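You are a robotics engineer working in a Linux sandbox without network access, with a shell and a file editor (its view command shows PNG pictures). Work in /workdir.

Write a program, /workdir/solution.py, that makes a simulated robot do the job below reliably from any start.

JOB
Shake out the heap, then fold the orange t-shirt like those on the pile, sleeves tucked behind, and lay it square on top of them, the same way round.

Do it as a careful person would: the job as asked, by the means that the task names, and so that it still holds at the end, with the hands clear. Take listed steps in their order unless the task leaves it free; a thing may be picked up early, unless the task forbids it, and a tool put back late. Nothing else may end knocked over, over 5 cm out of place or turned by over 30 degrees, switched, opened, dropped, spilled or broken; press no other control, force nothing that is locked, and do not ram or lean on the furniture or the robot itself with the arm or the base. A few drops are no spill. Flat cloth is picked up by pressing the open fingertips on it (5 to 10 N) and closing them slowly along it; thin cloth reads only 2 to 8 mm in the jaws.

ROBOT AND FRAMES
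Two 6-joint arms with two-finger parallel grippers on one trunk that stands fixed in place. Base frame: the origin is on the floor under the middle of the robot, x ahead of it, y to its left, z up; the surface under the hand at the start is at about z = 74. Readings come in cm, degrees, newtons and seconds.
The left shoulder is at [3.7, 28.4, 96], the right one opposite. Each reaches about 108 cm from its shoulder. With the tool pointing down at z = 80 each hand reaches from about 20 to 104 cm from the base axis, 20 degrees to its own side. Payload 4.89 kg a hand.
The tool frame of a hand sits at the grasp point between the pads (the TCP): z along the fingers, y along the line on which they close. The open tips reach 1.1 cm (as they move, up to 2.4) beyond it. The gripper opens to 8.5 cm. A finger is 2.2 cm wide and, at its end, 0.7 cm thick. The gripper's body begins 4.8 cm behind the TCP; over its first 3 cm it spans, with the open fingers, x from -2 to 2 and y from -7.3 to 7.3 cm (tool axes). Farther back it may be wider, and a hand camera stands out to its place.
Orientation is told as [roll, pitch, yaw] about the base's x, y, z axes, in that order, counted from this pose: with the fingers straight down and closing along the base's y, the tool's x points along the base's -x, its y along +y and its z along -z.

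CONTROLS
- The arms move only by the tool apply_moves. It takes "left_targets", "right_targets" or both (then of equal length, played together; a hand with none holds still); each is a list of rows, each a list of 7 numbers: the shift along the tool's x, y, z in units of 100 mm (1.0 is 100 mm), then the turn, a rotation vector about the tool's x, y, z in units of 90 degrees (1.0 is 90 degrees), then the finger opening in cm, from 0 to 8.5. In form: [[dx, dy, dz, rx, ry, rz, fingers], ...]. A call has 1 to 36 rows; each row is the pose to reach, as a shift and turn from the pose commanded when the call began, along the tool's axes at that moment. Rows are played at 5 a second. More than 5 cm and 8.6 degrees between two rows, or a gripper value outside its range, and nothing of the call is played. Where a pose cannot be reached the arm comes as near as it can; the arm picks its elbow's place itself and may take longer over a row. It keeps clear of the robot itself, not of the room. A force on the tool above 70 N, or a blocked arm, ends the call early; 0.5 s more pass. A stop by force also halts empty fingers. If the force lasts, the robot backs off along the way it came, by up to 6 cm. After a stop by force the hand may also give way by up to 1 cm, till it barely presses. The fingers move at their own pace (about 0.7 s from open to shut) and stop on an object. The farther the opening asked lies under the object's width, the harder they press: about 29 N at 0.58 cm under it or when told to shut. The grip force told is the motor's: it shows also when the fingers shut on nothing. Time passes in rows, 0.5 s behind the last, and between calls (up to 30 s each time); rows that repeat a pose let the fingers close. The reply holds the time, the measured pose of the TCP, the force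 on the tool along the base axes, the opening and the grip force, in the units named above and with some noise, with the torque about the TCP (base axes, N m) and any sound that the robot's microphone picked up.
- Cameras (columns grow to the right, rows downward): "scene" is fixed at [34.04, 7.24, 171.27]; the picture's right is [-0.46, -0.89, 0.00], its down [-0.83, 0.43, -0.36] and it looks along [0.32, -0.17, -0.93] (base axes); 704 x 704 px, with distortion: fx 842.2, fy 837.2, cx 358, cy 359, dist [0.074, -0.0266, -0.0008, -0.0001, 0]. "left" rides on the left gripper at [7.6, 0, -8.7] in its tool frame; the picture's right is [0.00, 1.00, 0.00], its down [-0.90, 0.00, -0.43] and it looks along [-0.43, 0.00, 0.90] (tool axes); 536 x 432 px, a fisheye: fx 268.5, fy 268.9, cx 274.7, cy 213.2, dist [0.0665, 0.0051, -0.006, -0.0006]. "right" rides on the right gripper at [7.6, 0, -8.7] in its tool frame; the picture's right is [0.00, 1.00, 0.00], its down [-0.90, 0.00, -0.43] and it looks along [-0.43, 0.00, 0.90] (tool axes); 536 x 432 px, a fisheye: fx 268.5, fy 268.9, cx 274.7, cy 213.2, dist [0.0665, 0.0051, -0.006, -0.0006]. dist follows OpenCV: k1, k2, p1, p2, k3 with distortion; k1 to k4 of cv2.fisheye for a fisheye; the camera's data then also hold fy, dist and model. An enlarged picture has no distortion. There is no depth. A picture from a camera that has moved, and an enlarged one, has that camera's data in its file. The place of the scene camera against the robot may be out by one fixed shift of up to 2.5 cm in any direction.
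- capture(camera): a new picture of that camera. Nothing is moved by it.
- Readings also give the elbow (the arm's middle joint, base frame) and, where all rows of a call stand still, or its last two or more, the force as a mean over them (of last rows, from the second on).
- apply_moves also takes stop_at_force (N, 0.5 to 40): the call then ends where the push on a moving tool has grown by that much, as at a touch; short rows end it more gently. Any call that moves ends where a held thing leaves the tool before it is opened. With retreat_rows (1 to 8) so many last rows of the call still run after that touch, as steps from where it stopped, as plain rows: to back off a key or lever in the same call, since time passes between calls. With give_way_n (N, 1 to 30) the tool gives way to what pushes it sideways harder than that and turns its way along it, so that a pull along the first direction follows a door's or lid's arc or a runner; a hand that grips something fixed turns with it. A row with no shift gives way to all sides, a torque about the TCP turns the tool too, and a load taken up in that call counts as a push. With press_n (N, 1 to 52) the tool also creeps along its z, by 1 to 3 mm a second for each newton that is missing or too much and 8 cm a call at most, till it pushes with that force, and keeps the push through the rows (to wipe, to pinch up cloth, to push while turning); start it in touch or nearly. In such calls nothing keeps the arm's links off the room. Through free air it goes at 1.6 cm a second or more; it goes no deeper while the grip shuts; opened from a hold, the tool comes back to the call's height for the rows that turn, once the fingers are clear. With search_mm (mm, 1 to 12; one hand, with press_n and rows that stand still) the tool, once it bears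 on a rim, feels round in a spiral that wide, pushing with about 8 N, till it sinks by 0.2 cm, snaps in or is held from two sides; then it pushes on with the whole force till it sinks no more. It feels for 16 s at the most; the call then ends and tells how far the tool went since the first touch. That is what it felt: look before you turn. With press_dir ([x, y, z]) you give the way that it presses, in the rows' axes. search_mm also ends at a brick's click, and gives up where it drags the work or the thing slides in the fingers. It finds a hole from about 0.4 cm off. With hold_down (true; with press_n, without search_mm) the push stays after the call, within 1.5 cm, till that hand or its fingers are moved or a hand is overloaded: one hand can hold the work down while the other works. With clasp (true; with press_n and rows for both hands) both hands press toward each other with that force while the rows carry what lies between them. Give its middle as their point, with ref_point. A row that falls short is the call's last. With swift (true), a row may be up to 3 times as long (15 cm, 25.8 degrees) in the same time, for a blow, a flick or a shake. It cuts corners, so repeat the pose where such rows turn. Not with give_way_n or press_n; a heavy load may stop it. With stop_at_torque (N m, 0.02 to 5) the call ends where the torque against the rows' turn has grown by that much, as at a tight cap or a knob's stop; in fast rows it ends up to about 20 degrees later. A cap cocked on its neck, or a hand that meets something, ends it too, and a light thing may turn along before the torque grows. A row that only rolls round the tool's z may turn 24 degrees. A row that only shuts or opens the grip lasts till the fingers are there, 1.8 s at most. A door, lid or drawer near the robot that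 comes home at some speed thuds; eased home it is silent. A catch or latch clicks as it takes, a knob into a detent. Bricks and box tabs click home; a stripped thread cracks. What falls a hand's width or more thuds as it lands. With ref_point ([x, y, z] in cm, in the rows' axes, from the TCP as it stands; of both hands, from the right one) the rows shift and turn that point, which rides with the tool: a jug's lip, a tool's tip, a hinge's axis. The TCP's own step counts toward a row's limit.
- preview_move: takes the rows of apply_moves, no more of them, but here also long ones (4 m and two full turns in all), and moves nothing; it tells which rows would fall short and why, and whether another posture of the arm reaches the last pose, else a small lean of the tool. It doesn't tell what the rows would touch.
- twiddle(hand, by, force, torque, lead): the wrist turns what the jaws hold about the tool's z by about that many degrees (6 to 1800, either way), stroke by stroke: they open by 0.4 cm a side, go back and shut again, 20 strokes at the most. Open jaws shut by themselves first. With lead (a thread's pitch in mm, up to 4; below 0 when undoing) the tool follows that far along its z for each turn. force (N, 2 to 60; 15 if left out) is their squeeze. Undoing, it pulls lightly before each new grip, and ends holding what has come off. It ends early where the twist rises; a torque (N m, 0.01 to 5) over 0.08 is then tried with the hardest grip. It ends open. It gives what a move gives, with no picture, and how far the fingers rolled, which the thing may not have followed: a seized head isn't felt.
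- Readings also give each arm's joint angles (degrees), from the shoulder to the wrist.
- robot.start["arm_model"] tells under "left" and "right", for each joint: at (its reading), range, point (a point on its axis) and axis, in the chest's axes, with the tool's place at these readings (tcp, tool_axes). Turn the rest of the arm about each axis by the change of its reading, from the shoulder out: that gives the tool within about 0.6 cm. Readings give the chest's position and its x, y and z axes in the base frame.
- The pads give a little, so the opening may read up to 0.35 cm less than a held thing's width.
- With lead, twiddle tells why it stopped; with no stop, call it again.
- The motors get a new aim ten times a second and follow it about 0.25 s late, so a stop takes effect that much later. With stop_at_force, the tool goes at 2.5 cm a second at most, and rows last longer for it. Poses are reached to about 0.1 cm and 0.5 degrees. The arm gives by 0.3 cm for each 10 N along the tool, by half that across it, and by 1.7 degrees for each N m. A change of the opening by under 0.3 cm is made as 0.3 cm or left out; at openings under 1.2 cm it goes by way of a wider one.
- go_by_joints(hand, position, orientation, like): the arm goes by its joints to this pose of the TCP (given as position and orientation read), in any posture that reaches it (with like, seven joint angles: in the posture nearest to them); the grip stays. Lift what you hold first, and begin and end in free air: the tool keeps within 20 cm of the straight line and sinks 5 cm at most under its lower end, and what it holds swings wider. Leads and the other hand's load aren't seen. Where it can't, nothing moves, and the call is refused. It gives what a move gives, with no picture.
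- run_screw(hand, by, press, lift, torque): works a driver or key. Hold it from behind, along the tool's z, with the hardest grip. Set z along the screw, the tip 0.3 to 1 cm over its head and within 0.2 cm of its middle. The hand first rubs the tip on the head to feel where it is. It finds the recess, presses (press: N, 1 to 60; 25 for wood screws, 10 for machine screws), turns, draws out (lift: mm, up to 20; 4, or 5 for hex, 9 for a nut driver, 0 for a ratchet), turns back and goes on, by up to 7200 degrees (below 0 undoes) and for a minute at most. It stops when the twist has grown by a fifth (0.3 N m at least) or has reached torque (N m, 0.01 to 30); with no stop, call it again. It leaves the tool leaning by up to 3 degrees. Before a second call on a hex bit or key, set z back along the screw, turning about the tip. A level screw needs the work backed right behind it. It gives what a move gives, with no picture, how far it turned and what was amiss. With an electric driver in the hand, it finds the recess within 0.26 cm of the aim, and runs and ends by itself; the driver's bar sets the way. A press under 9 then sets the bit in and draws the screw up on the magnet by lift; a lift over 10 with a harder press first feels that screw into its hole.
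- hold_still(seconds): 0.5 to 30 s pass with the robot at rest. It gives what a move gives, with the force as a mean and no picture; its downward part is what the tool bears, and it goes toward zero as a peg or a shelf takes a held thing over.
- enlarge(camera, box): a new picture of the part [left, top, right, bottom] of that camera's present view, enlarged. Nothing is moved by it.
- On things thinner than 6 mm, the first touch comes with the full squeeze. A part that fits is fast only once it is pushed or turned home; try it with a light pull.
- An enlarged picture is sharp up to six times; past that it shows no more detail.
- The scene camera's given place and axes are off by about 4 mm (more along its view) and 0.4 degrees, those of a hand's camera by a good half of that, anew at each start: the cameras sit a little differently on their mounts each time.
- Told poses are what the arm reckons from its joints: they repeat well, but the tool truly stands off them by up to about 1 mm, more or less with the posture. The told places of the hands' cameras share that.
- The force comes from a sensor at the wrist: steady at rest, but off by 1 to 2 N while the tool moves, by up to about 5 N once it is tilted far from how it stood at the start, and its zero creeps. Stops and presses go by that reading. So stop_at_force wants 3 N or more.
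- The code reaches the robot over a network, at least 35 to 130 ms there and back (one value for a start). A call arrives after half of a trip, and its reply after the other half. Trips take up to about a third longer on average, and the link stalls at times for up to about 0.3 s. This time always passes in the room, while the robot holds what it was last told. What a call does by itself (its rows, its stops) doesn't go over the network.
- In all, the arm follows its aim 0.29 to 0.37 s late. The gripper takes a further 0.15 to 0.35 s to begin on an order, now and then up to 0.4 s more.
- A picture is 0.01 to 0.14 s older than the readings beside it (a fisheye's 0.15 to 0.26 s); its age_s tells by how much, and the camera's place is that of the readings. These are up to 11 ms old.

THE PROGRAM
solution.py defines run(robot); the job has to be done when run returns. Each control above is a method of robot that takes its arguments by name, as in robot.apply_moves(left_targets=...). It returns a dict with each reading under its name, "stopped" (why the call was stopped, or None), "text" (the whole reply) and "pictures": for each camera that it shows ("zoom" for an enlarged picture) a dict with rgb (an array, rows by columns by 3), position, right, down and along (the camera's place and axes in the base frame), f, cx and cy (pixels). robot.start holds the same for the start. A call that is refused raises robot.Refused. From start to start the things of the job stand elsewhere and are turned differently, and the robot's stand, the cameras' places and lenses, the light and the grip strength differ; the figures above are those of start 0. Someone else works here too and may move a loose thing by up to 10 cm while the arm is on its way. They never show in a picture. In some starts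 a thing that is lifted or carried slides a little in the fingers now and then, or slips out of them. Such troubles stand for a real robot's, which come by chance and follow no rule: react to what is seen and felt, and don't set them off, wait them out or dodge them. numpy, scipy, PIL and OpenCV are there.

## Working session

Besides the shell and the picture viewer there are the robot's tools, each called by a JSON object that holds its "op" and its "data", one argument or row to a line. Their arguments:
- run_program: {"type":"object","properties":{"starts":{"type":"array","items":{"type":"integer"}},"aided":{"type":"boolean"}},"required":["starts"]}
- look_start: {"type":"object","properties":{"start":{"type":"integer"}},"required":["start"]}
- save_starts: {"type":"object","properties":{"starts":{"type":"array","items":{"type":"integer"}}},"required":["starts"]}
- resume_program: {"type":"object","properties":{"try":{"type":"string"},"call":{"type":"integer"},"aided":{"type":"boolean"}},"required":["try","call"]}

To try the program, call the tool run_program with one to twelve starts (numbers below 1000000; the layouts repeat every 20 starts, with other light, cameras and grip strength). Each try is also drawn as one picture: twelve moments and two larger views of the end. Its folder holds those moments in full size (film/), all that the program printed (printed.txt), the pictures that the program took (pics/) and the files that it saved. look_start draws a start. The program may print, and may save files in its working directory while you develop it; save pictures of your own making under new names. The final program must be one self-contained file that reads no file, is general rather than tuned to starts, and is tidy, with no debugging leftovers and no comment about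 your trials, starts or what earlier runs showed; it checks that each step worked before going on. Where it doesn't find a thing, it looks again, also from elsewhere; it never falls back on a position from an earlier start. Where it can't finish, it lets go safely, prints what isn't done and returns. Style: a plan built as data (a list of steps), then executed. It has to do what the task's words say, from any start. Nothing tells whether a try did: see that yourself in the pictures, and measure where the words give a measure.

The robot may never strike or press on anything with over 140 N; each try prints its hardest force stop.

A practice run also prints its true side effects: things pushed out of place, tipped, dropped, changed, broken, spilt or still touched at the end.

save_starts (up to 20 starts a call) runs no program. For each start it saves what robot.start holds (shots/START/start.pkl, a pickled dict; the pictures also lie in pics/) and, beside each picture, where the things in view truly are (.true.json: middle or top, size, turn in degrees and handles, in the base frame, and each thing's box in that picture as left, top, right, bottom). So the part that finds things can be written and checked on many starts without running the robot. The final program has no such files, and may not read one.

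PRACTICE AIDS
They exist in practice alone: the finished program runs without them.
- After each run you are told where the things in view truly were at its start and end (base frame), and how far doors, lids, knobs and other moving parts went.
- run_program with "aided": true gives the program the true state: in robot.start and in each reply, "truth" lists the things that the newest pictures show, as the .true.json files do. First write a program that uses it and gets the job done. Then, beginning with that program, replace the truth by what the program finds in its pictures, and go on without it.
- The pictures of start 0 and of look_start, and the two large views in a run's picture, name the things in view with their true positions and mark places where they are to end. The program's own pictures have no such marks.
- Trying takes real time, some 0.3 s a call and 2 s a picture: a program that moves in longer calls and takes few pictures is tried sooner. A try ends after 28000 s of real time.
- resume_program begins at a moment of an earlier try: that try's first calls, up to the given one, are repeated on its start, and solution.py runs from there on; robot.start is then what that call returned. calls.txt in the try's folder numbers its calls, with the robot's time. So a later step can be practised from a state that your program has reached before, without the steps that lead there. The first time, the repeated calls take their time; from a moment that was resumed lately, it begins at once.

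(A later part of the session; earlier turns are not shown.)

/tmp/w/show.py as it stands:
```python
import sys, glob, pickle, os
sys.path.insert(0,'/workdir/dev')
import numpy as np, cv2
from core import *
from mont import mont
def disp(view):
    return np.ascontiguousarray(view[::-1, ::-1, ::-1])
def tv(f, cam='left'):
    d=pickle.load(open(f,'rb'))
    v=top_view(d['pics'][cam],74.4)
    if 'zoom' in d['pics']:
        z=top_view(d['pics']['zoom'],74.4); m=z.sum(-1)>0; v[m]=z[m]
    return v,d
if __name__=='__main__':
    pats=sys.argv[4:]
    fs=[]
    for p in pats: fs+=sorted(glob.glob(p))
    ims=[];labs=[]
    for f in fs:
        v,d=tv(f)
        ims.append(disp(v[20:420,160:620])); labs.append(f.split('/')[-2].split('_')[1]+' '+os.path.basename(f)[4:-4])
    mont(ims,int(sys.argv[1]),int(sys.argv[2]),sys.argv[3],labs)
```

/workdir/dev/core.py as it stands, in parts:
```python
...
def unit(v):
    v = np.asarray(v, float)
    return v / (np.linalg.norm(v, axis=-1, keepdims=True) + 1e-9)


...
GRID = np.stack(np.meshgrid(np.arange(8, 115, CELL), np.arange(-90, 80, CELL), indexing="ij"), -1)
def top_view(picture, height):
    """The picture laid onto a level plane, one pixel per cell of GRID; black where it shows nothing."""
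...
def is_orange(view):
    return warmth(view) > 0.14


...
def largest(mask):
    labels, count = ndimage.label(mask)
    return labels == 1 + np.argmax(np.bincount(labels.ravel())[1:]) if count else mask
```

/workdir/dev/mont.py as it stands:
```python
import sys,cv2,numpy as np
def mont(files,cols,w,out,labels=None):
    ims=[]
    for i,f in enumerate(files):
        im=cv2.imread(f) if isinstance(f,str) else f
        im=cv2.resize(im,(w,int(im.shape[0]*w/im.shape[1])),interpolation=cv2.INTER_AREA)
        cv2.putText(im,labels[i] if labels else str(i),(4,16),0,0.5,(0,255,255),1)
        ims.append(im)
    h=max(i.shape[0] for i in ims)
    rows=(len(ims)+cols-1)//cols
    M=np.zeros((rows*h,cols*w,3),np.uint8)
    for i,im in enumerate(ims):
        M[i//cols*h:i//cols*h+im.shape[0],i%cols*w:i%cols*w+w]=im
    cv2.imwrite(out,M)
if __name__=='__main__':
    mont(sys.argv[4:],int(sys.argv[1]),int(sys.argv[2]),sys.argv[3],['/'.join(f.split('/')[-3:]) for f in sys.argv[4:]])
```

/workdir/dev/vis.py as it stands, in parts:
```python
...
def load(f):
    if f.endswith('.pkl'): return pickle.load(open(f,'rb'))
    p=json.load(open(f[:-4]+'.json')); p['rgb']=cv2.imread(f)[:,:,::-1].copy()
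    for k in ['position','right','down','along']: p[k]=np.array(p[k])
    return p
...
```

View /tmp/w/a.png

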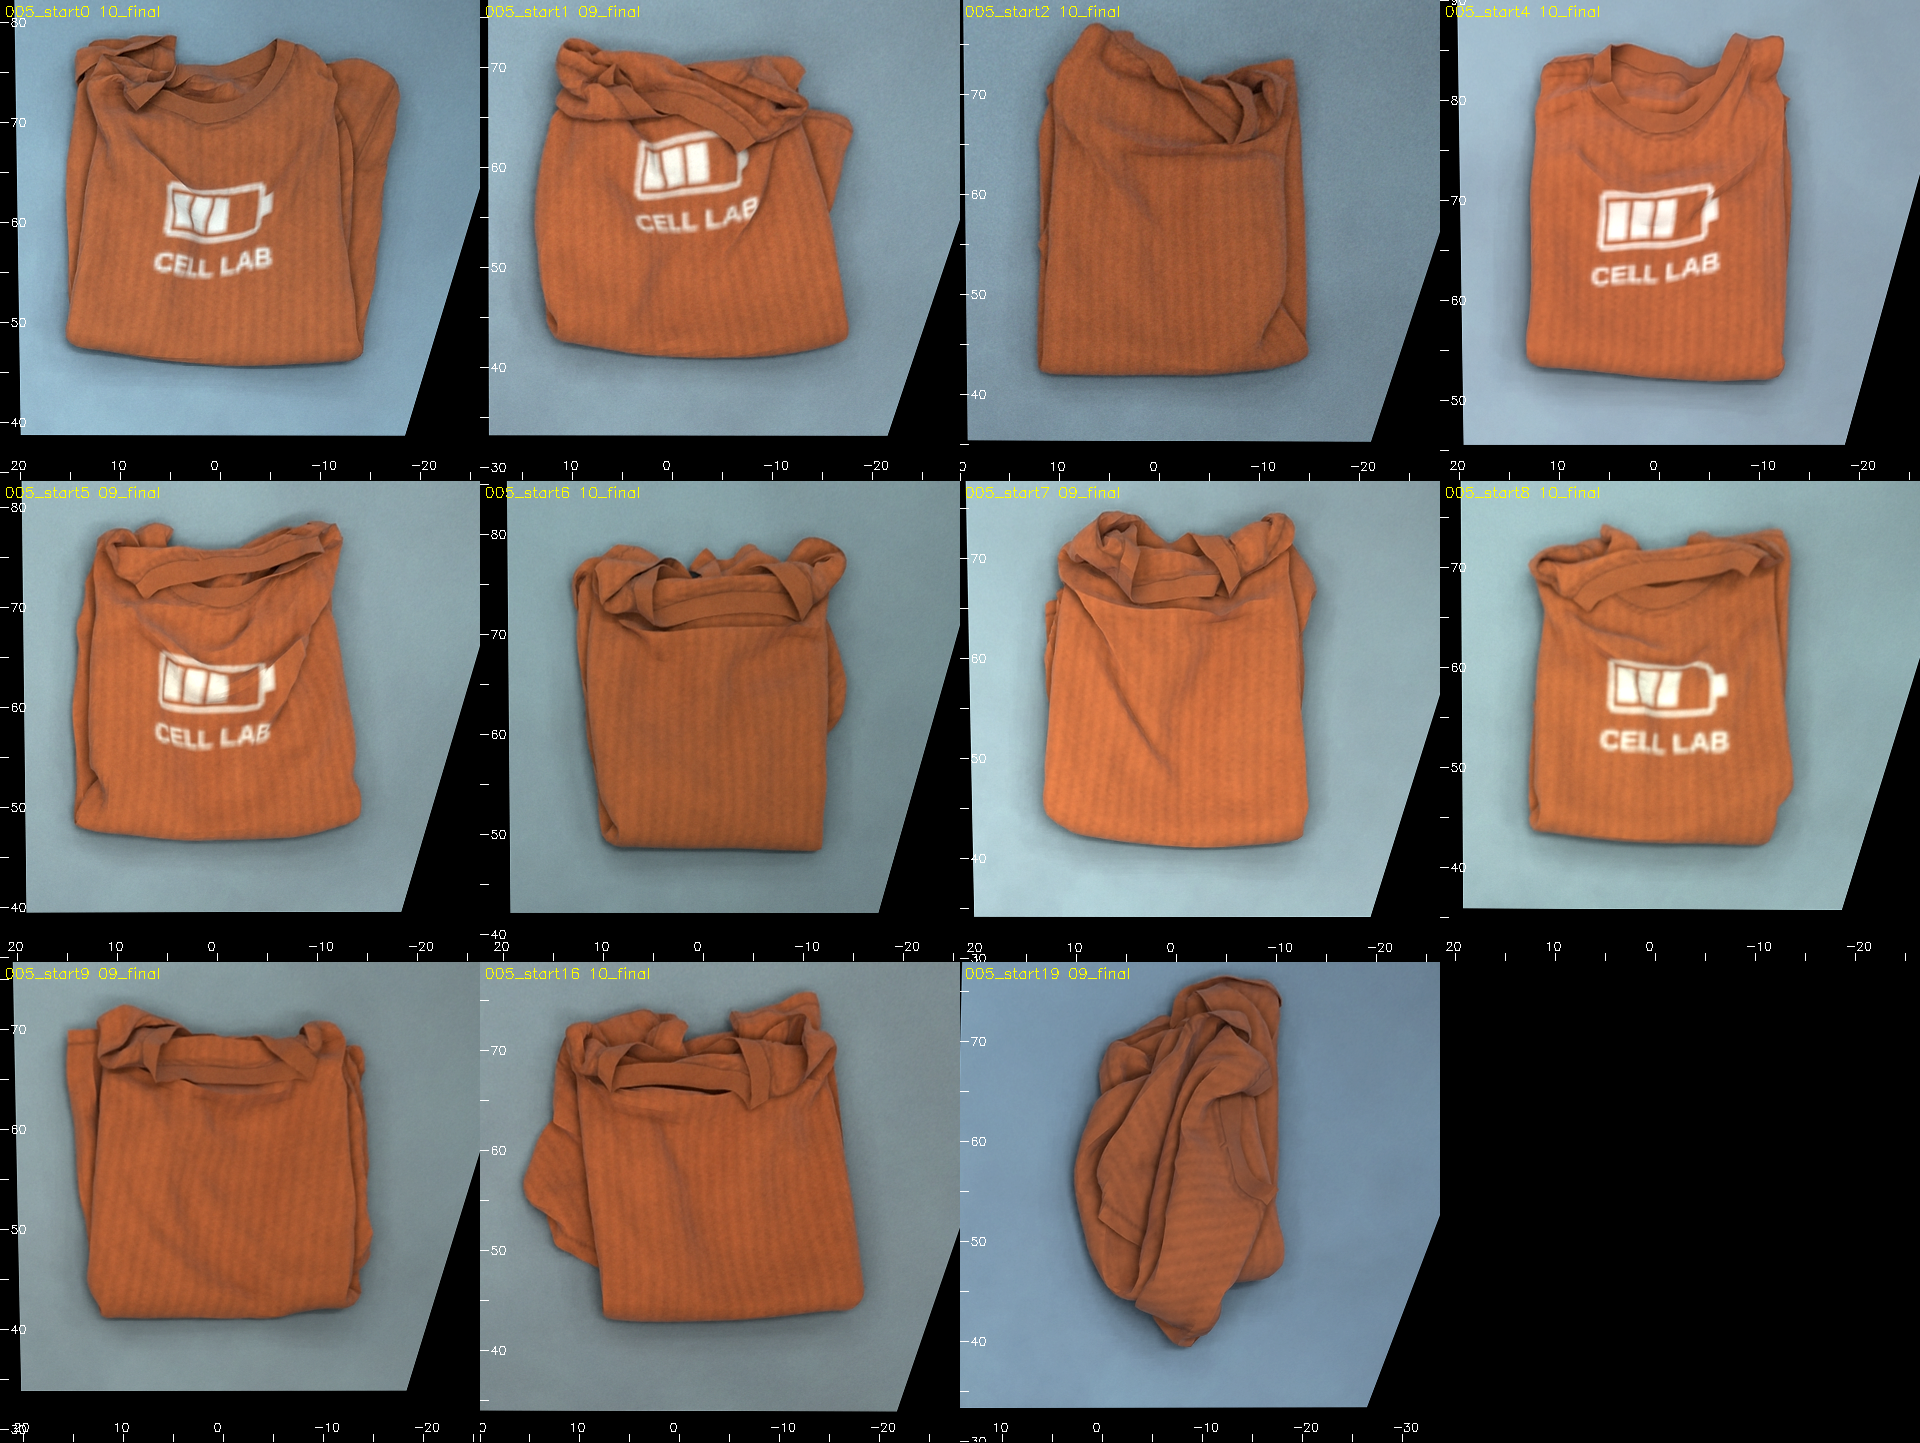

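View /tmp/w/b.png

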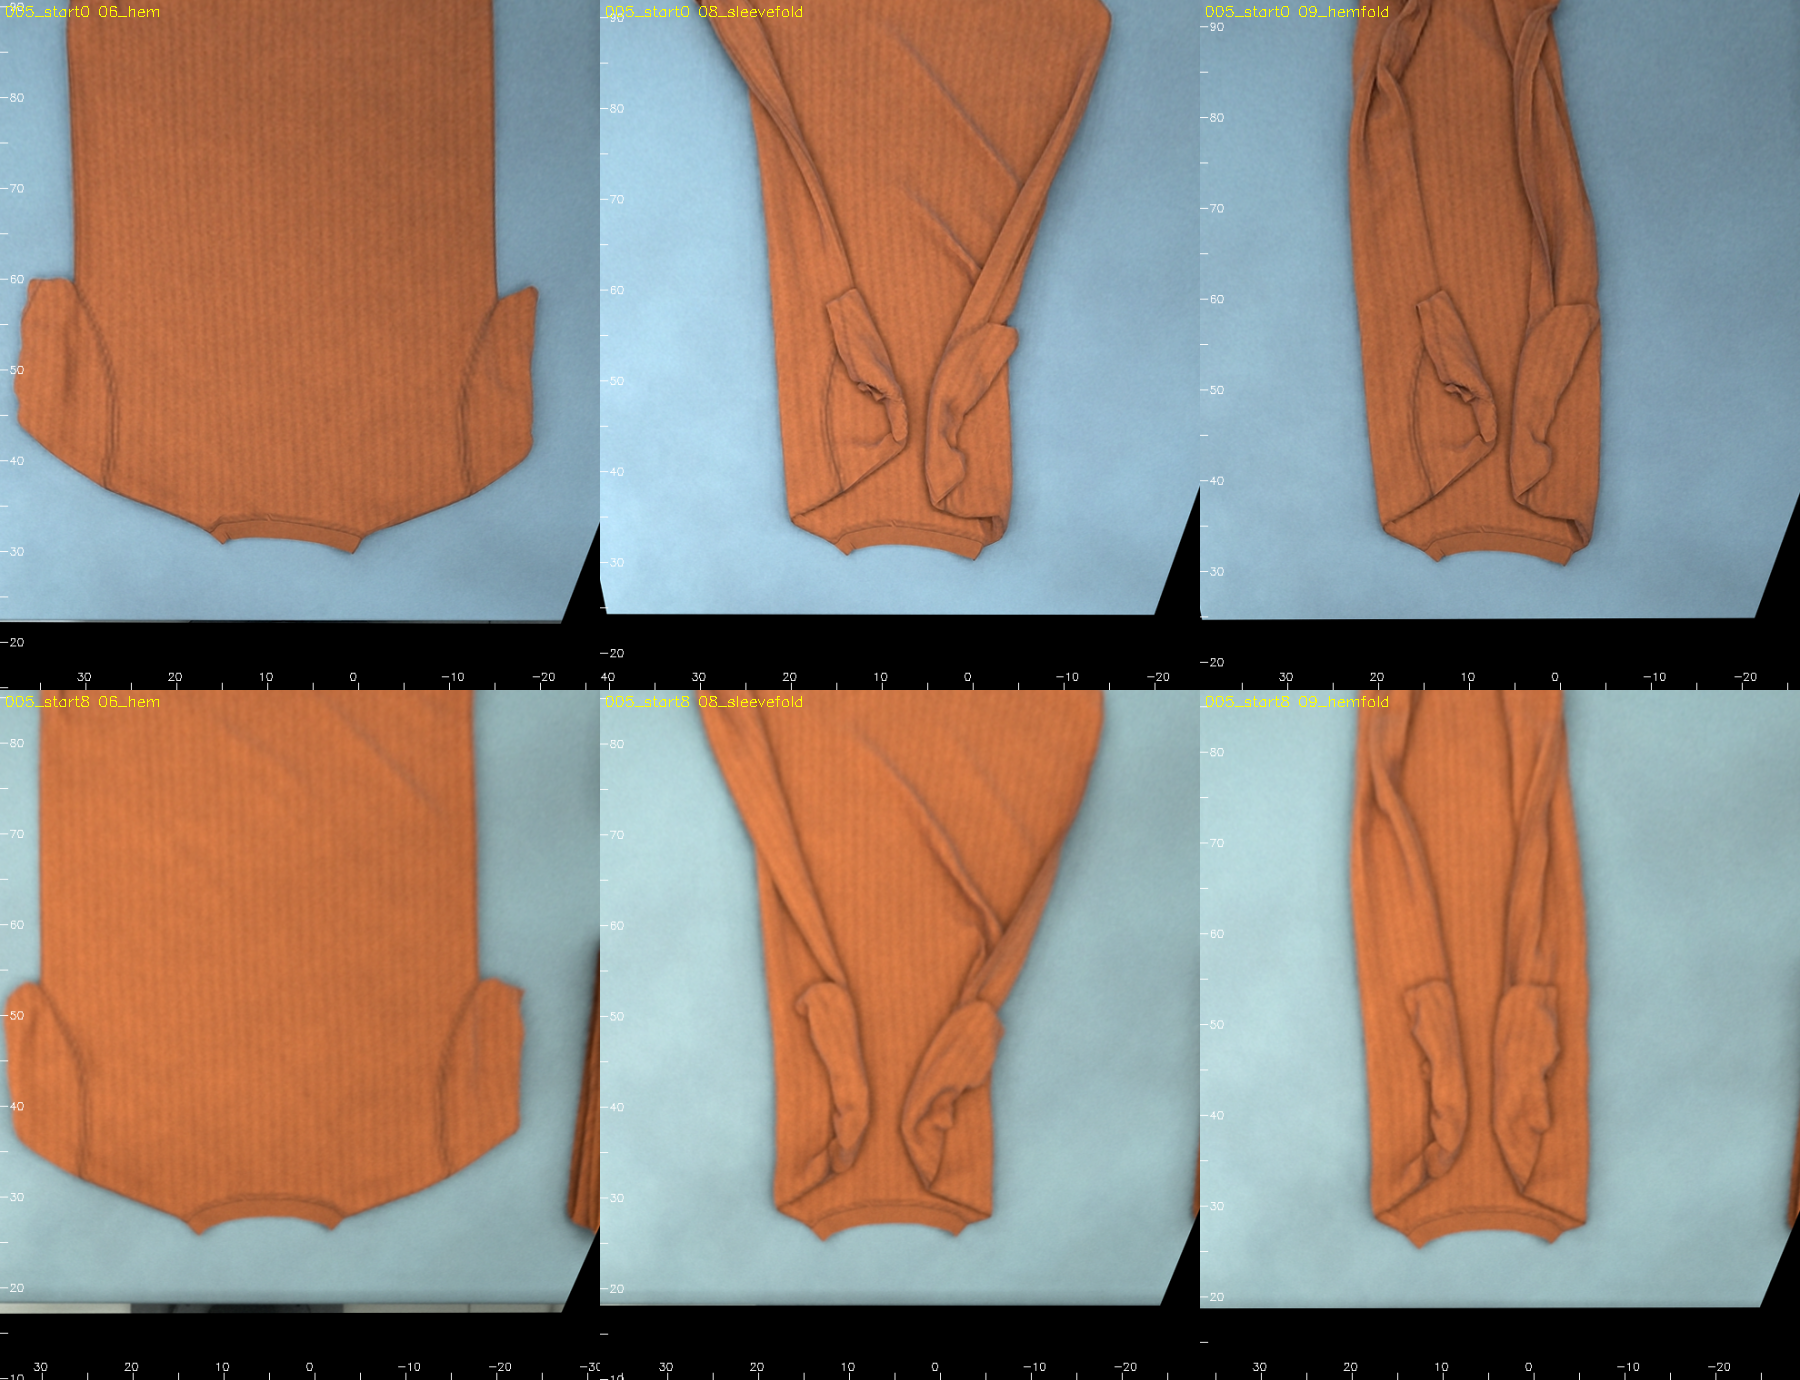

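```bash
cd /workdir; cat > /tmp/w/r.py <<'EOF'
import pickle, numpy as np
for s in range(20):
    st=pickle.load(open(f'shots/{s}/start.pkl','rb'))
    import json,glob
    T={}
    for f in glob.glob(f'shots/{s}/pics/*.true.json'):
        d=json.load(open(f))
        for t in (d if isinstance(d,list) else d.get('things',d)): T[t['name']]=t
    if s==0: print(T.keys()); print(T['orange t-shirt']); print(T['folded orange t-shirt'])
    hc=np.array(T['orange t-shirt']['centre'][:2]); near = 17 + 5 * round((hc[0] - 54) / 5); wall = -62 - 5 * round((-8 - hc[1]) / 5)
    p=T['folded orange t-shirt']; a=np.radians(p['yaw']+90); c=np.array(p['centre'][:2]); f=np.array([np.cos(a),np.sin(a)]); l=np.array([-f[1],f[0]])
    q=c+18.6*f+9.5*l; n=c-18.6*f-9.5*l
    tub=[t for k,t in T.items() if 'tub' in k or 'bin' in k or 'basket' in k]
    print(s,near,wall,c.round(1),round(np.degrees(a)),'left edge %.1f'%(c[1]+14.3*np.cos(a)+18.6*abs(np.sin(a))),'Lstart %.1f'%np.linalg.norm(np.r_[q,114]-[6,42,96]),'Rend %.1f'%np.linalg.norm(n-[6,-42]), n.round(1), [(np.round(t['centre'][:2]),t.get('size')) for t in tub])
EOF
python3 /tmp/w/r.py; for s in 0 1 2 4 5 6 7 8 9 16 19; do echo $s; grep truth runs/005_start$s/printed.txt | tail -3 | cut -c1-170; done; cat dev/fake.py; cat /tmp/w/t.py
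```

```text
dict_keys(['orange t-shirt', 'folded orange t-shirt', 'white shirt tub'])
{'name': 'orange t-shirt', 'centre': [58.2, -6.7, 78.4], 'corners': [[49.1, 0.4, 74.3], [51.6, -21.2, 74.7], [69.1, -13.9, 75.0], [64.5, 0.8, 80.1]], 'top_z': 88.4, 'own_corners': [[48.8, -7.5, 74.4], [59.2, -4.9, 74.2], [50.2, -19.3, 75.2], [51.3, -0.8, 74.1]], 'lies_open': 0.12, 'neck': [69.1, -9.9, 74.5], 'box': [59, 117, 181, 250]}
{'name': 'folded orange t-shirt', 'centre': [52.0, -45.1, 74.9], 'size': [28.6, 37.2, 2.0], 'yaw': -90.0, 'tilt': 0, 'foot_top_z': [73.6, 76.2], 'box': [-14, 47, 66, 222]}
0 22 -62 [ 52.  -45.1] 0 left edge -30.8 Lstart 102.6 Rend 30.2 [ 33.4 -54.6] [(array([ 89., -44.]), [29.0, 22.0, 8.4])]
1 17 -67 [ 47.7 -46.4] -8 left edge -29.7 Lstart 103.7 Rend 24.7 [ 28.  -53.2] [(array([ 82., -50.]), [29.0, 22.0, 8.4])]
2 17 -67 [ 42.5 -44.5] -8 left edge -27.8 Lstart 99.2 Rend 19.2 [ 22.8 -51.3] [(array([ 80., -48.]), [29.0, 22.0, 8.4])]
3 27 -62 [ 59.2 -39.6] 0 left edge -25.3 Lstart 103.3 Rend 35.3 [ 40.6 -49.1] []
4 27 -77 [ 53.4 -54.7] -6 left edge -38.5 Lstart 112.9 Rend 34.5 [ 33.9 -62.2] []
5 22 -67 [ 48.8 -43.5] 12 left edge -25.6 Lstart 95.1 Rend 30.4 [ 32.6 -56.7] [(array([ 88., -46.]), [29.0, 22.0, 8.4])]
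6 22 -67 [ 47.3 -44.9] -5 left edge -29.0 Lstart 101.3 Rend 24.4 [ 27.9 -52.7] []
7 17 -67 [ 43.  -49.3] -5 left edge -33.4 Lstart 102.3 Rend 23.3 [ 23.6 -57.1] [(array([ 79., -50.]), [29.0, 22.0, 8.4])]
8 17 -72 [ 43.6 -44. ] -7 left edge -27.5 Lstart 99.1 Rend 20.2 [ 24.  -51.2] [(array([ 81., -49.]), [29.0, 22.0, 8.4])]
9 17 -67 [ 42.8 -46.4] -3 left edge -31.1 Lstart 99.1 Rend 21.9 [ 23.7 -54.9] [(array([ 81., -49.]), [29.0, 22.0, 8.4])]
10 17 -62 [ 45.5 -39.8] 0 left edge -25.5 Lstart 94.5 Rend 22.1 [ 26.9 -49.3] [(array([ 82., -44.]), [29.0, 22.0, 8.4])]
11 22 -67 [ 46.5 -44.3] -1 left edge -29.7 Lstart 98.9 Rend 24.6 [ 27.7 -53.5] [(array([ 87., -50.]), [29.0, 22.0, 8.4])]
12 22 -72 [ 47.2 -52. ] -11 left edge -34.4 Lstart 108.9 Rend 26.4 [ 27.1 -57.8] []
13 17 -62 [ 42.9 -42.8] -1 left edge -28.2 Lstart 95.6 Rend 20.7 [ 24.1 -52. ] [(array([ 83., -44.]), [29.0, 22.0, 8.4])]
14 17 -62 [ 43.6 -41.5] -1 left edge -26.9 Lstart 95.0 Rend 20.7 [ 24.8 -50.7] [(array([ 84., -42.]), [29.0, 22.0, 8.4])]
15 22 -67 [ 51.  -45.7] -6 left edge -29.5 Lstart 104.5 Rend 27.9 [ 31.5 -53.2] [(array([ 88., -48.]), [29.0, 22.0, 8.4])]
16 17 -77 [ 45.8 -58.4] -6 left edge -42.2 Lstart 111.7 Rend 31.4 [ 26.3 -65.9] []
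17 22 -62 [ 55.1 -43.2] -3 left edge -27.9 Lstart 104.2 Rend 31.6 [ 36.  -51.7] []
18 27 -77 [ 54.8 -51.5] -12 left edge -33.6 Lstart 113.3 Rend 32.3 [ 34.6 -56.9] []
19 17 -77 [ 45.4 -59.2] 0 left edge -44.9 Lstart 110.0 Rend 33.8 [ 26.8 -68.7] [(array([ 84., -58.]), [29.0, 22.0, 8.4])]
0
   #86 truth [[94.5, 15.9, 77.4], [94.9, 3.4, 75.3], [49.8, 3.2, 75.3], [50.6, 10.5, 75.9]] [32.9, 6.5, 74.2] 0.47 78.2
   #92 truth [[75.8, 3.9, 75.7], [76.5, -14.4, 75.5], [75.1, -12.4, 115.1], [76.2, 9.9, 119.4]] [67.1, 2.1, 133.7] 0.08 138.4
   #97 truth [[77.9, 6.3, 76.2], [73.4, -14.5, 74.2], [54.0, -11.2, 74.8], [62.2, 9.9, 75.8]] [75.9, 1.8, 75.3] 0.27 79.5
1
   #78 truth [[45.1, 45.8, 74.3], [70.5, 41.4, 75.1], [53.3, -4.8, 78.4], [63.1, -1.2, 75.7]] [56.0, -14.0, 74.2] 0.47 79.4
   #84 truth [[70.1, 5.3, 78.3], [69.5, -7.7, 82.4], [71.2, 2.1, 126.3], [67.5, -2.5, 123.7]] [63.2, 1.6, 132.4] 0.09 139.0
   #89 truth [[70.8, 6.5, 74.8], [65.3, -7.9, 74.6], [63.5, 1.5, 74.8], [58.3, 0.0, 75.9]] [63.3, 1.4, 78.7] 0.24 80.8
2
   #86 truth [[88.8, 1.1, 76.2], [87.9, 14.7, 74.9], [50.1, 17.5, 76.8], [36.8, 8.7, 77.2]] [28.8, 18.0, 74.2] 0.47 78.6
   #92 truth [[68.8, -4.9, 77.6], [74.3, 2.8, 77.9], [74.3, 6.4, 118.4], [72.9, -7.9, 121.4]] [64.8, 0.5, 134.4] 0.07 139.1
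   #97 truth [[71.1, -3.9, 74.7], [71.8, 4.1, 74.6], [59.0, 7.0, 74.9], [58.1, -1.7, 75.2]] [69.3, -0.5, 79.0] 0.24 80.3
4
   #86 truth [[98.2, 6.9, 75.6], [98.5, -5.7, 76.9], [51.3, -11.5, 76.1], [54.1, 2.5, 75.6]] [37.2, -3.9, 74.2] 0.48 79.0
   #92 truth [[82.6, 0.0, 77.5], [82.9, -4.9, 77.4], [83.1, -7.9, 120.1], [79.7, 12.2, 120.7]] [74.4, -0.2, 135.9] 0.07 138.9
   #97 truth [[83.1, -0.5, 75.1], [81.1, -5.5, 74.7], [65.9, -7.4, 75.1], [70.2, 10.6, 75.2]] [83.6, -0.7, 75.4] 0.24 79.5
5
   #78 truth [[52.7, 49.7, 76.5], [75.6, 43.2, 75.2], [61.2, -3.0, 77.6], [64.2, 3.5, 76.4]] [62.8, -11.3, 74.3] 0.47 78.7
   #84 truth [[77.0, 4.7, 75.9], [75.1, -6.2, 81.4], [76.9, -3.8, 127.1], [72.9, 2.8, 120.5]] [70.3, -0.1, 135.1] 0.07 139.8
   #89 truth [[78.5, 7.6, 74.2], [72.1, -8.4, 74.5], [67.4, -2.6, 76.1], [63.7, 5.1, 76.0]] [72.1, -0.6, 77.9] 0.24 81.3
6
   #86 truth [[97.5, 1.5, 76.0], [96.3, 14.8, 75.7], [50.7, 11.9, 76.6], [52.4, -1.7, 75.4]] [34.7, 5.5, 74.2] 0.48 78.6
   #92 truth [[74.7, -2.2, 77.0], [81.0, 5.7, 77.3], [76.6, -3.9, 122.7], [74.3, -7.7, 123.5]] [70.2, -0.2, 133.6] 0.07 139.1
   #97 truth [[78.1, -0.1, 75.6], [77.5, 8.1, 74.2], [63.4, -3.1, 76.2], [63.0, -13.5, 74.1]] [70.5, -0.8, 77.4] 0.21 81.1
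7
   #78 truth [[47.1, -27.9, 75.9], [65.0, -22.6, 76.6], [54.2, 22.6, 79.3], [56.4, 23.0, 75.7]] [55.8, 32.9, 74.1] 0.44 80.2
   #84 truth [[71.8, -5.4, 79.2], [74.4, 5.8, 83.6], [70.7, 0.8, 123.6], [69.9, -2.5, 123.8]] [64.8, 0.9, 131.9] 0.07 140.8
   #89 truth [[69.0, -6.6, 74.5], [66.6, 6.9, 74.4], [61.6, 0.2, 75.3], [61.8, -7.9, 76.0]] [64.8, 0.8, 77.1] 0.23 82.0
8
   #86 truth [[88.9, 15.0, 75.0], [89.0, 1.0, 75.0], [42.0, 2.3, 75.1], [45.1, 10.1, 75.6]] [27.4, 5.4, 74.2] 0.46 78.6
   #92 truth [[71.1, 2.5, 77.2], [72.0, -5.1, 76.0], [68.8, -5.8, 120.5], [69.8, 7.5, 120.3]] [64.5, 0.3, 135.1] 0.07 139.0
   #97 truth [[72.0, 5.9, 76.1], [73.2, -3.7, 74.6], [56.6, -7.0, 76.3], [57.1, 9.9, 75.6]] [67.0, 0.2, 77.8] 0.22 81.2
9
   #78 truth [[46.4, -26.4, 74.8], [70.4, -24.3, 75.5], [59.5, 26.0, 76.8], [64.2, 20.4, 74.9]] [59.8, 36.4, 74.2] 0.48 78.8
   #84 truth [[70.3, -13.2, 74.6], [69.2, 1.9, 79.6], [69.7, -0.4, 124.4], [72.7, -13.3, 115.6]] [64.4, 0.3, 132.4] 0.07 139.3
   #89 truth [[66.0, -13.8, 74.2], [68.0, 3.8, 75.3], [59.2, 1.1, 75.4], [53.2, -10.8, 75.9]] [63.7, 0.6, 77.3] 0.23 81.7
16
   #86 truth [[89.5, -10.5, 79.8], [90.8, 4.0, 78.4], [53.7, 8.7, 77.0], [46.4, 3.3, 76.6]] [34.6, 4.7, 74.2] 0.44 80.8
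   #92 truth [[73.2, -7.3, 76.2], [74.9, 4.3, 76.9], [69.1, 13.9, 118.4], [70.2, -12.7, 122.7]] [64.4, -0.2, 135.9] 0.08 138.9
   #97 truth [[73.4, -4.7, 75.7], [73.5, 1.8, 74.9], [55.7, 15.1, 74.1], [61.0, -10.3, 75.2]] [65.3, 0.3, 77.4] 0.25 80.9
19
   #78 truth [[44.8, 33.9, 74.2], [75.0, 29.0, 74.6], [53.3, -13.0, 76.9], [63.7, -14.8, 75.7]] [55.2, -28.5, 74.6] 0.5 78.3
   #84 truth [[59.5, -1.4, 74.2], [68.7, -8.9, 77.5], [63.3, -5.0, 120.1], [62.2, -12.7, 91.7]] [65.0, -13.5, 128.7] 0.07 138.8
   #89 truth [[61.1, -1.2, 74.2], [70.5, -8.2, 74.8], [55.0, -0.2, 76.4], [48.4, -7.6, 74.2]] [59.4, -11.7, 79.2] 0.17 82.5
"""Kinematic stand-in for the robot, to catch crashes and check clearances before a real try."""
import numpy as np, pickle, json, sys
from scipy.spatial.transform import Rotation as Rot
sys.path.insert(0,'/workdir/dev')
from kin import K, DOWN
def segdist(a,b,c,d):
    s=np.linspace(0,1,12)[:,None]; A=a+s*(b-a); B=c+s*(d-c)
    return np.linalg.norm(A[:,None]-B[None],axis=-1).min()
def caps(h,q):
    p,R,P,A=K[h].fk(q); n=(P[1]-P[0])/np.linalg.norm(P[1]-P[0]); W=p-24.2*R[:,2]
    e=P[2]+n*13.1
    return [('sh',P[0],P[1]+2*n,6.5),('upper',P[1],e,5.5),('elb',P[2],e+2*n,6.2),('fore',P[2],P[3],4.7),('w1',P[3],P[4],4.2),('w2',P[4]+(P[4]-W)*.2,W,4.2),('w3',W-2*R[:,2],p-8*R[:,2],4.2),
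      ('body',p+R@[0,-5,-5.5],p+R@[0,5,-5.5],2.3),('fing',p-4*R[:,2],p+1*R[:,2],1.4),('cam',p+R@[4,0,-10],p+R@[8,0,-10],2.5)]
class Fake:
    class Refused(Exception): pass
    def __init__(s,i,wall=None):
        s.start=pickle.load(open(f'/workdir/shots/{i}/start.pkl','rb'))
        s.start['truth']=sum([json.load(open(f'/workdir/shots/{i}/pics/000_{c}.true.json'))['things'] for c in ['scene','left','right']],[])
        hc=next(t for t in s.start['truth'] if t['name']=='orange t-shirt')['centre']
        s.near=17+5*round((hc[0]-54)/5); s.wall=-62-5*round((-8-hc[1])/5)
        s.st=dict(s.start); s.q={h:np.radians(s.start[h+'_joint angles'])[[0,1,3,4,5,6]] for h in K}
    def apply_moves(s,left_targets=None,right_targets=None,swift=False,**kw):
        T={h:t for h,t in [('left',left_targets),('right',right_targets)] if t}
        n=len(next(iter(T.values()))); assert 1<=n<=36 and all(len(t)==n for t in T.values())
        p0={h:np.array(s.st[h+'_position']) for h in K}; R0={h:Rot.from_euler('xyz',s.st[h+'_orientation'],degrees=True).as_matrix()@DOWN for h in K}
        s.st=dict(s.st); notes={}
        def note(k,v,txt):
            if k not in notes or v>notes[k][0]: notes[k]=(v,txt)
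        if 'stop_at_force' in kw: n=max(1,n//3)
        for i in range(n):
            for h,t in T.items():
                r=np.array(t[i]); pr=np.array(t[i-1]) if i else np.zeros(7); m=3 if swift else 1
                assert np.linalg.norm(r[:3]-pr[:3])<=0.5*m and 0<=r[6]<=8.5,(r,pr)
                assert np.degrees((Rot.from_rotvec(r[3:6]*np.pi/2)*Rot.from_rotvec(pr[3:6]*np.pi/2).inv()).magnitude())<=8.6*m
                p=p0[h]+R0[h]@r[:3]*10; R=R0[h]@Rot.from_rotvec(r[3:6]*np.pi/2).as_matrix()
                s.q[h],e,_=K[h].ik(p,R,s.q[h])
                if e>0.01: note('ik'+h,e,f'IK {h} row {i} {p.round()} err {e*30:.1f} q {np.degrees(s.q[h]).round()}')
                s.st[h+'_position']=p.tolist(); s.st[h+'_orientation']=Rot.from_matrix(R@DOWN).as_euler('xyz',degrees=True).tolist(); s.st[h+'_opening']=max(r[6],0.4)
            C={h:caps(h,s.q[h]) for h in K}
            for a in C['left']:
                for b in C['right']:
                    d=segdist(a[1],a[2],b[1],b[2])-a[3]-b[3]
                    if d<2: note('self',-d,f'ARMS row {i} {a[0]}-{b[0]} {d:.1f}')
            for h in K:
                for a in C[h][2:]:
                    d=min(min(a[1][1],a[2][1])-s.wall,s.near+80-max(a[1][0],a[2][0]))-a[3]
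                    if d<1: note('wall',-d,f'WALL row {i} {h} {a[0]} {d:.1f}')
        s.st['clock']+=0.2*n+0.7; s.st['text']='\n'.join('!! '+v[1] for v in notes.values()); s.st['stopped']=None
        return s.st
    def capture(s,camera): return dict(s.st,pictures=s.start['pictures'])
    def enlarge(s,camera,box): return dict(s.st,pictures={'zoom':s.start['pictures'][camera]})
import sys; sys.path[:0]=['/workdir','/workdir/dev']
import solution as S, numpy as np, cv2
from fake import Fake
half=np.array([(0,0),(7.2,-1.7),(8.5,.2),(20.5,5.6),(35.8,15.8),(28.7,28),(24,27),(24,63.5)]); T=np.r_[half,half[::-1]*[-1,1]]
old=S.Job.look
def look(self,name):
    old(self,name); r=self.room
    def put(o,a):
        v=S.toward(a); u=np.array([-v[1],v[0]]); f=lambda p:o+np.array(p)@np.array([u,v])
        poly(f(T)); self.C=f([(24,63.5),(-24,63.5),(-33,14),(33,14)]); self.N=np.array(o,float)
    def poly(P):
        m=np.zeros(S.GRID.shape[:2],np.uint8); cv2.fillPoly(m,[((np.array(P)-S.GRID[0,0])/S.CELL)[:,::-1].astype(np.int32)],1); self.P=S.GRID[m>0]
    if name=='drag':
        b=self.released; a=np.array([r.near+16,2*r.middle[1]-b[1]]); poly([a,(a+b)/2+[8,0],b,(a+b)/2-[8,0]])
    if name=='diag':
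        self.C=np.array([(r.near+10,r.right+4),(r.near+30,r.right+35),(r.near+10,r.right+82),(r.near+52,r.right+33)],float); poly(self.C[[0,2,3]])
    if name=='sleeves': put((r.near+72,r.middle[1]),180)
    if name=='hem': put((r.near+10,r.middle[1]-3),0)
    if name=='side': put((r.near+39,r.middle[1]+31),-90)
S.Job.look=look
S.run(Fake(int(sys.argv[1])))
```

```bash
cd /workdir; cat > /tmp/w/tmpl.py <<'EOF'
import sys; sys.path[:0]=['/tmp/w','/workdir/dev']
from show import *
im=np.full((800,900,3),255,np.uint8)
for k in range(-40,41,5): cv2.line(im,(450+k*10,0),(450+k*10,800),(220,220,220),1); cv2.putText(im,str(k),(442+k*10,12),0,0.35,(0,0,0),1)
for k in range(-5,71,5): cv2.line(im,(0,80+k*10),(900,80+k*10),(220,220,220),1); cv2.putText(im,str(k),(0,84+k*10),0,0.35,(0,0,0),1)
cols=[(255,0,0),(0,160,0),(0,0,255),(200,0,200),(0,160,200),(0,0,0)]
for c,f in zip(cols,['0/look06_hem','8/look06_hem','4/look06_hem','8/look05_hem','6/look05_hem','5/look05_side']):
    d=pickle.load(open('runs/005_start'+f+'.pkl','rb')); t=[t for t in d['truth'] if t['name']=='orange t-shirt'][0]
    m=ndimage.binary_fill_holes(largest(is_orange(top_view(d['pics']['zoom'],74.3))))
    C=max(cv2.findContours(m.astype(np.uint8),0,1)[0],key=len)[:,0]; P=GRID[C[:,1],C[:,0]]
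    N=np.array(t['neck'][:2]); H=np.array(t['own_corners'])[:2,:2]; v=unit(H.mean(0)-N); u=np.array([-v[1],v[0]])
    Q=(P-N)@np.c_[u,v]; cv2.polylines(im,[(Q*10+[450,80]).astype(np.int32)],True,c,1)
    print(f,(H-N)@np.c_[u,v],t['corners'],t['lies_open'],m.sum()/16)
cv2.imwrite('/tmp/w/a.png',im)
for s in (0,4,8):
    d=pickle.load(open(f'runs/005_start{s}/look10_final.pkl','rb')); print([t for t in d['truth'] if t['name']=='orange t-shirt'][0])
EOF
python3 /tmp/w/tmpl.py
```

```text
0/look06_hem [[ 21.90426335  64.38923238]
 [-21.90426335  63.88625241]] [[40.5, -18.0, 74.4], [95.6, -13.8, 75.7], [98.0, 30.7, 75.0], [43.8, 36.3, 74.5]] 0.9 3145.75
8/look06_hem [[ 21.54506094  63.26239285]
 [-21.54506094  62.29213714]] [[36.4, 32.7, 74.3], [37.3, -22.2, 74.8], [91.1, -16.5, 74.7], [91.3, 29.2, 74.3]] 0.92 3210.875
4/look06_hem [[ 21.60675589  64.63519242]
 [-21.60675589  63.74502412]] [[44.5, 22.2, 75.6], [43.4, -24.6, 75.6], [101.8, -21.5, 74.3], [101.4, 21.9, 74.7]] 0.85 3004.1875
8/look05_hem [[ 21.96441619  64.27576854]
 [-21.96441619  63.064288  ]] [[33.9, 33.6, 74.5], [37.7, -20.5, 74.7], [92.2, -10.8, 74.9], [90.1, 33.0, 74.5]] 0.92 3234.4375
6/look05_hem [[-21.92589838  61.27523953]
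 [ 21.92589838  63.76319456]] [[39.5, 34.3, 75.6], [41.0, -13.2, 74.8], [96.7, -10.9, 75.4], [95.2, 34.7, 74.3]] 0.87 3035.125
5/look05_side [[-19.20047189  60.85788264]
 [ 19.20047189  60.56204983]] [[43.2, 48.6, 74.4], [55.1, -13.0, 74.2], [99.2, -3.9, 74.1], [83.9, 48.1, 74.5]] 0.87 3192.375
{'name': 'orange t-shirt', 'centre': [61.3, 0.7, 75.5], 'corners': [[47.4, -14.1, 75.1], [75.0, -15.4, 76.0], [77.1, 14.3, 75.9], [48.2, 14.9, 76.1]], 'top_z': 79.5, 'own_corners': [[77.9, 6.3, 76.2], [73.4, -14.5, 74.2], [54.0, -11.2, 74.8], [62.2, 9.9, 75.8]], 'lies_open': 0.27, 'neck': [75.9, 1.8, 75.3]}
{'name': 'orange t-shirt', 'centre': [67.1, 0.2, 75.7], 'corners': [[52.2, -11.5, 75.8], [82.7, -10.2, 79.5], [82.2, 12.3, 75.5], [53.1, 13.3, 76.2]], 'top_z': 79.5, 'own_corners': [[83.1, -0.5, 75.1], [81.1, -5.5, 74.7], [65.9, -7.4, 75.1], [70.2, 10.6, 75.2]], 'lies_open': 0.24, 'neck': [83.6, -0.7, 75.4]}
{'name': 'orange t-shirt', 'centre': [57.4, 0.3, 75.7], 'corners': [[43.6, 12.4, 75.9], [42.5, -10.9, 74.7], [73.3, -12.2, 75.2], [69.2, 13.0, 76.8]], 'top_z': 81.2, 'own_corners': [[72.0, 5.9, 76.1], [73.2, -3.7, 74.6], [56.6, -7.0, 76.3], [57.1, 9.9, 75.6]], 'lies_open': 0.22, 'neck': [67.0, 0.2, 77.8]}
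```

View /tmp/w/a.png

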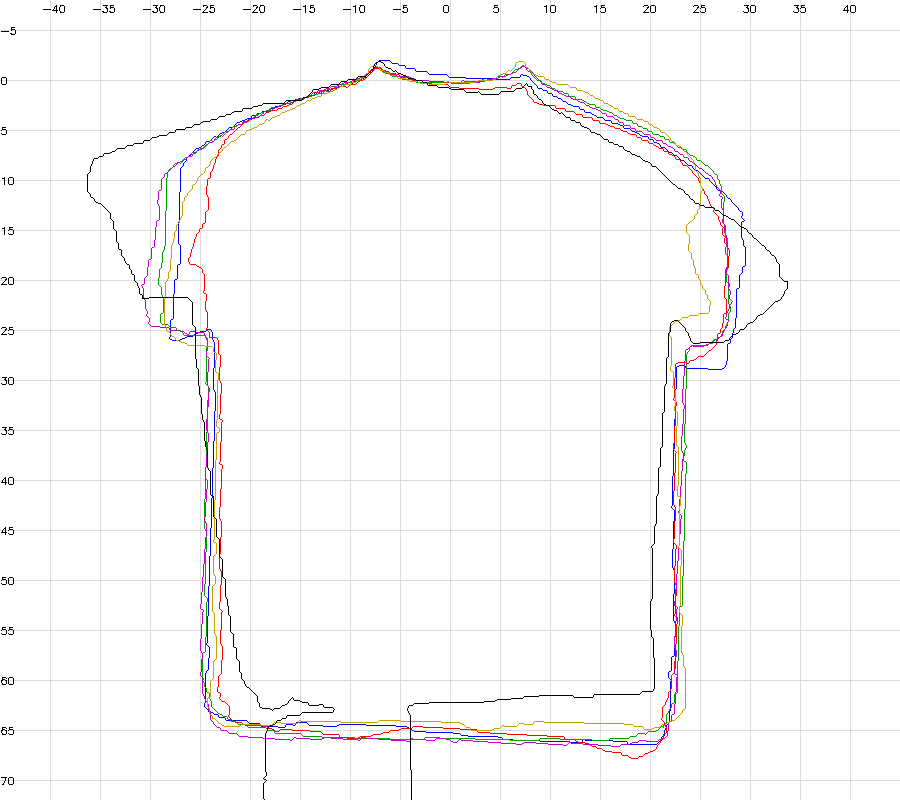

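```bash
cd /workdir; grep -v '^ *$' runs/005_start3/printed.txt | tail -14 | cut -c1-700; grep -h -o 'F\[[^]]*\]  *[a-zA-Z].\{20,\}' runs/005_start*/printed.txt | grep -v '^F\[[^]]*\] R \[' | cut -c1-250 | head; python3 - <<'EOF'
import pickle
d=pickle.load(open('/workdir/runs/005_start8/look05_hem.pkl','rb'))
print(d['call'],d['room']); [print(t) for t in d['truth']]
for s in (0,4,16): 
    import glob
    d=pickle.load(open(sorted(glob.glob(f'/workdir/runs/005_start{s}/look*_hem.pkl'))[0],'rb')); print(s,d['call'],d['room'],[t for t in d['truth'] if 'fold' in t['name']])
EOF
```

```text
    arms.play({h: [g[h][1].moved(at(0.08 * (-1) ** i * toward(g[h][0]), -0.3), w) for i, w in enumerate(ws)] for h in g}, press_n=7)
    ~~~~~~~~~^^^^^^^^^^^^^^^^^^^^^^^^^^^^^^^^^^^^^^^^^^^^^^^^^^^^^^^^^^^^^^^^^^^^^^^^^^^^^^^^^^^^^^^^^^^^^^^^^^^^^^^^^^^^^^^^^^^^^^^
  File "solution.py", line 159, in play
    self.state = self.robot.apply_moves(**targets, **options)
                 ~~~~~~~~~~~~~~~~~~~~~~^^^^^^^^^^^^^^^^^^^^^^
  File "solution.py", line 414, in call
    t = _time.time(); r = f(**kw); self.n += 1
                          ~^^^^^^
           ~~~~~~~~~~~~^^
Refused: row 1 steps farther than a row can; nothing moved
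51 {'top': 74.0, 'near': 17, 'far': 97, 'wall': -72, 'right': np.float64(-26.539820244193354), 'left': 45}
{'name': 'orange t-shirt', 'centre': [57.3, 8.8, 74.5], 'corners': [[33.9, 33.6, 74.5], [37.7, -20.5, 74.7], [92.2, -10.8, 74.9], [90.1, 33.0, 74.5]], 'top_z': 77.1, 'own_corners': [[89.0, 33.6, 74.2], [91.0, -10.3, 74.1], [43.0, -15.6, 74.1], [42.5, 31.5, 74.6]], 'lies_open': 0.92, 'neck': [26.5, 7.0, 74.2]}
0 51 {'top': 74.0, 'near': 22, 'far': 102, 'wall': -62, 'right': np.float64(-29.8), 'left': 55} []
4 51 {'top': 74.0, 'near': 27, 'far': 107, 'wall': -77, 'right': np.float64(-37.534107479455336), 'left': 40} []
16 64 {'top': 74.0, 'near': 17, 'far': 97, 'wall': -77, 'right': np.float64(-41.23410747945533), 'left': 40} []
```

```bash
cd /workdir; grep -v '^ *$' runs/005_start3/printed.txt | grep -B5 Traceback | cut -c1-900; python3 - <<'EOF'
import json,glob
for s in (0,4,8,16):
  for f in sorted(glob.glob(f'/workdir/shots/{s}/pics/*.true.json')):
    print(s,f[-20:],[(t['name'],t['centre'],t.get('yaw'),t.get('foot_top_z')) for t in json.load(open(f))['things'] if 'fold' in t['name']])
EOF
python3 /tmp/w/show.py 4 480 /tmp/w/a.png 'runs/005_start*/look01*'; cat > /tmp/w/full.py <<'EOF'
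import sys; sys.path[:0]=['/tmp/w','/workdir/dev']
from show import *
ims=[];labs=[]
for f in sorted(glob.glob('runs/005_start*/look01*')):
    d=pickle.load(open(f,'rb')); a=top_view(d['pics']['left'],74); b=top_view(d['pics']['right'],74)
    a[GRID[...,1]<0]=b[GRID[...,1]<0]; ims.append(disp(a)); labs.append(f.split('/')[1])
mont(ims,3,640,'/tmp/w/a.png',labs)
EOF
python3 /tmp/w/full.py
```

```text
   #35 rows 2 t 93.3 +2.0 real 1 L [41.9, 18.0, 144.0] [0, -8, 0] o8.51 F[0.0, 0.8, -0.3] R [41.9, -18.0, 144.0] [0, -8, 0] o8.29 F[-0.7, -0.1, -0.6]  
   #36 truth [[38.3, 60.1, 74.4], [59.3, 28.1, 74.2], [37.5, -17.5, 75.4], [80.1, 33.7, 74.1]] [68.7, -0.8, 74.2] 0.7 76.8
LOOK 4 diag call 38 area 2349.75
   #39 rows 27 t 100.1 +6.8 real 5 L [37.6, 58.2, 81.6] [0, 0, 163] o4.99 F[0.1, 0.8, 0.4] R [78.4, 32.9, 82.8] [-9, -40, 93] o5.04 F[-0.7, 0.0, 0.7]   right hand out of reach, approached as far as the arm can: row 25 (row 25: joint 3 at its end (1 is at the shoulder); short by 1.8 cm and 8.0 degrees)
..........
Traceback (most recent call last):
0 s/000_left.true.json [('folded orange t-shirt', [50.4, -45.7, 76.9], -88.0, [76.0, 77.9]), ('folded orange t-shirt', [52.0, -45.1, 74.9], -90.0, [73.6, 76.2])]
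0 /000_right.true.json [('folded orange t-shirt', [50.4, -45.7, 76.9], -88.0, [76.0, 77.9]), ('folded orange t-shirt', [52.0, -45.1, 74.9], -90.0, [73.6, 76.2])]
0 /000_scene.true.json [('folded orange t-shirt', [50.4, -45.7, 76.9], -88.0, [76.0, 77.9]), ('folded orange t-shirt', [52.0, -45.1, 74.9], -90.0, [73.6, 76.2])]
4 s/000_left.true.json [('folded orange t-shirt', [51.7, -54.5, 76.9], -93.0, [76.0, 77.9]), ('folded orange t-shirt', [53.4, -54.7, 74.9], -96.0, [73.6, 76.2])]
4 /000_right.true.json [('folded orange t-shirt', [51.7, -54.5, 76.9], -93.0, [76.0, 77.9]), ('folded orange t-shirt', [53.4, -54.7, 74.9], -96.0, [73.6, 76.2])]
4 /000_scene.true.json [('folded orange t-shirt', [51.7, -54.5, 76.9], -93.0, [76.0, 77.9]), ('folded orange t-shirt', [53.4, -54.7, 74.9], -96.0, [73.6, 76.2])]
8 s/000_left.true.json [('folded orange t-shirt', [42.0, -43.7, 76.9], -95.0, [76.0, 77.9]), ('folded orange t-shirt', [43.6, -44.0, 74.9], -97.0, [73.6, 76.2])]
8 /000_right.true.json [('folded orange t-shirt', [42.0, -43.7, 76.9], -95.0, [76.0, 77.9]), ('folded orange t-shirt', [43.6, -44.0, 74.9], -97.0, [73.6, 76.2])]
8 /000_scene.true.json [('folded orange t-shirt', [42.0, -43.7, 76.9], -95.0, [76.0, 77.9]), ('folded orange t-shirt', [43.6, -44.0, 74.9], -97.0, [73.6, 76.2])]
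16 s/000_left.true.json [('folded orange t-shirt', [44.2, -58.3, 76.9], -94.0, [76.0, 77.9]), ('folded orange t-shirt', [45.8, -58.4, 74.9], -96.0, [73.6, 76.2])]
16 /000_right.true.json [('folded orange t-shirt', [44.2, -58.3, 76.9], -94.0, [76.0, 77.9]), ('folded orange t-shirt', [45.8, -58.4, 74.9], -96.0, [73.6, 76.2])]
16 /000_scene.true.json [('folded orange t-shirt', [44.2, -58.3, 76.9], -94.0, [76.0, 77.9]), ('folded orange t-shirt', [45.8, -58.4, 74.9], -96.0, [73.6, 76.2])]
```

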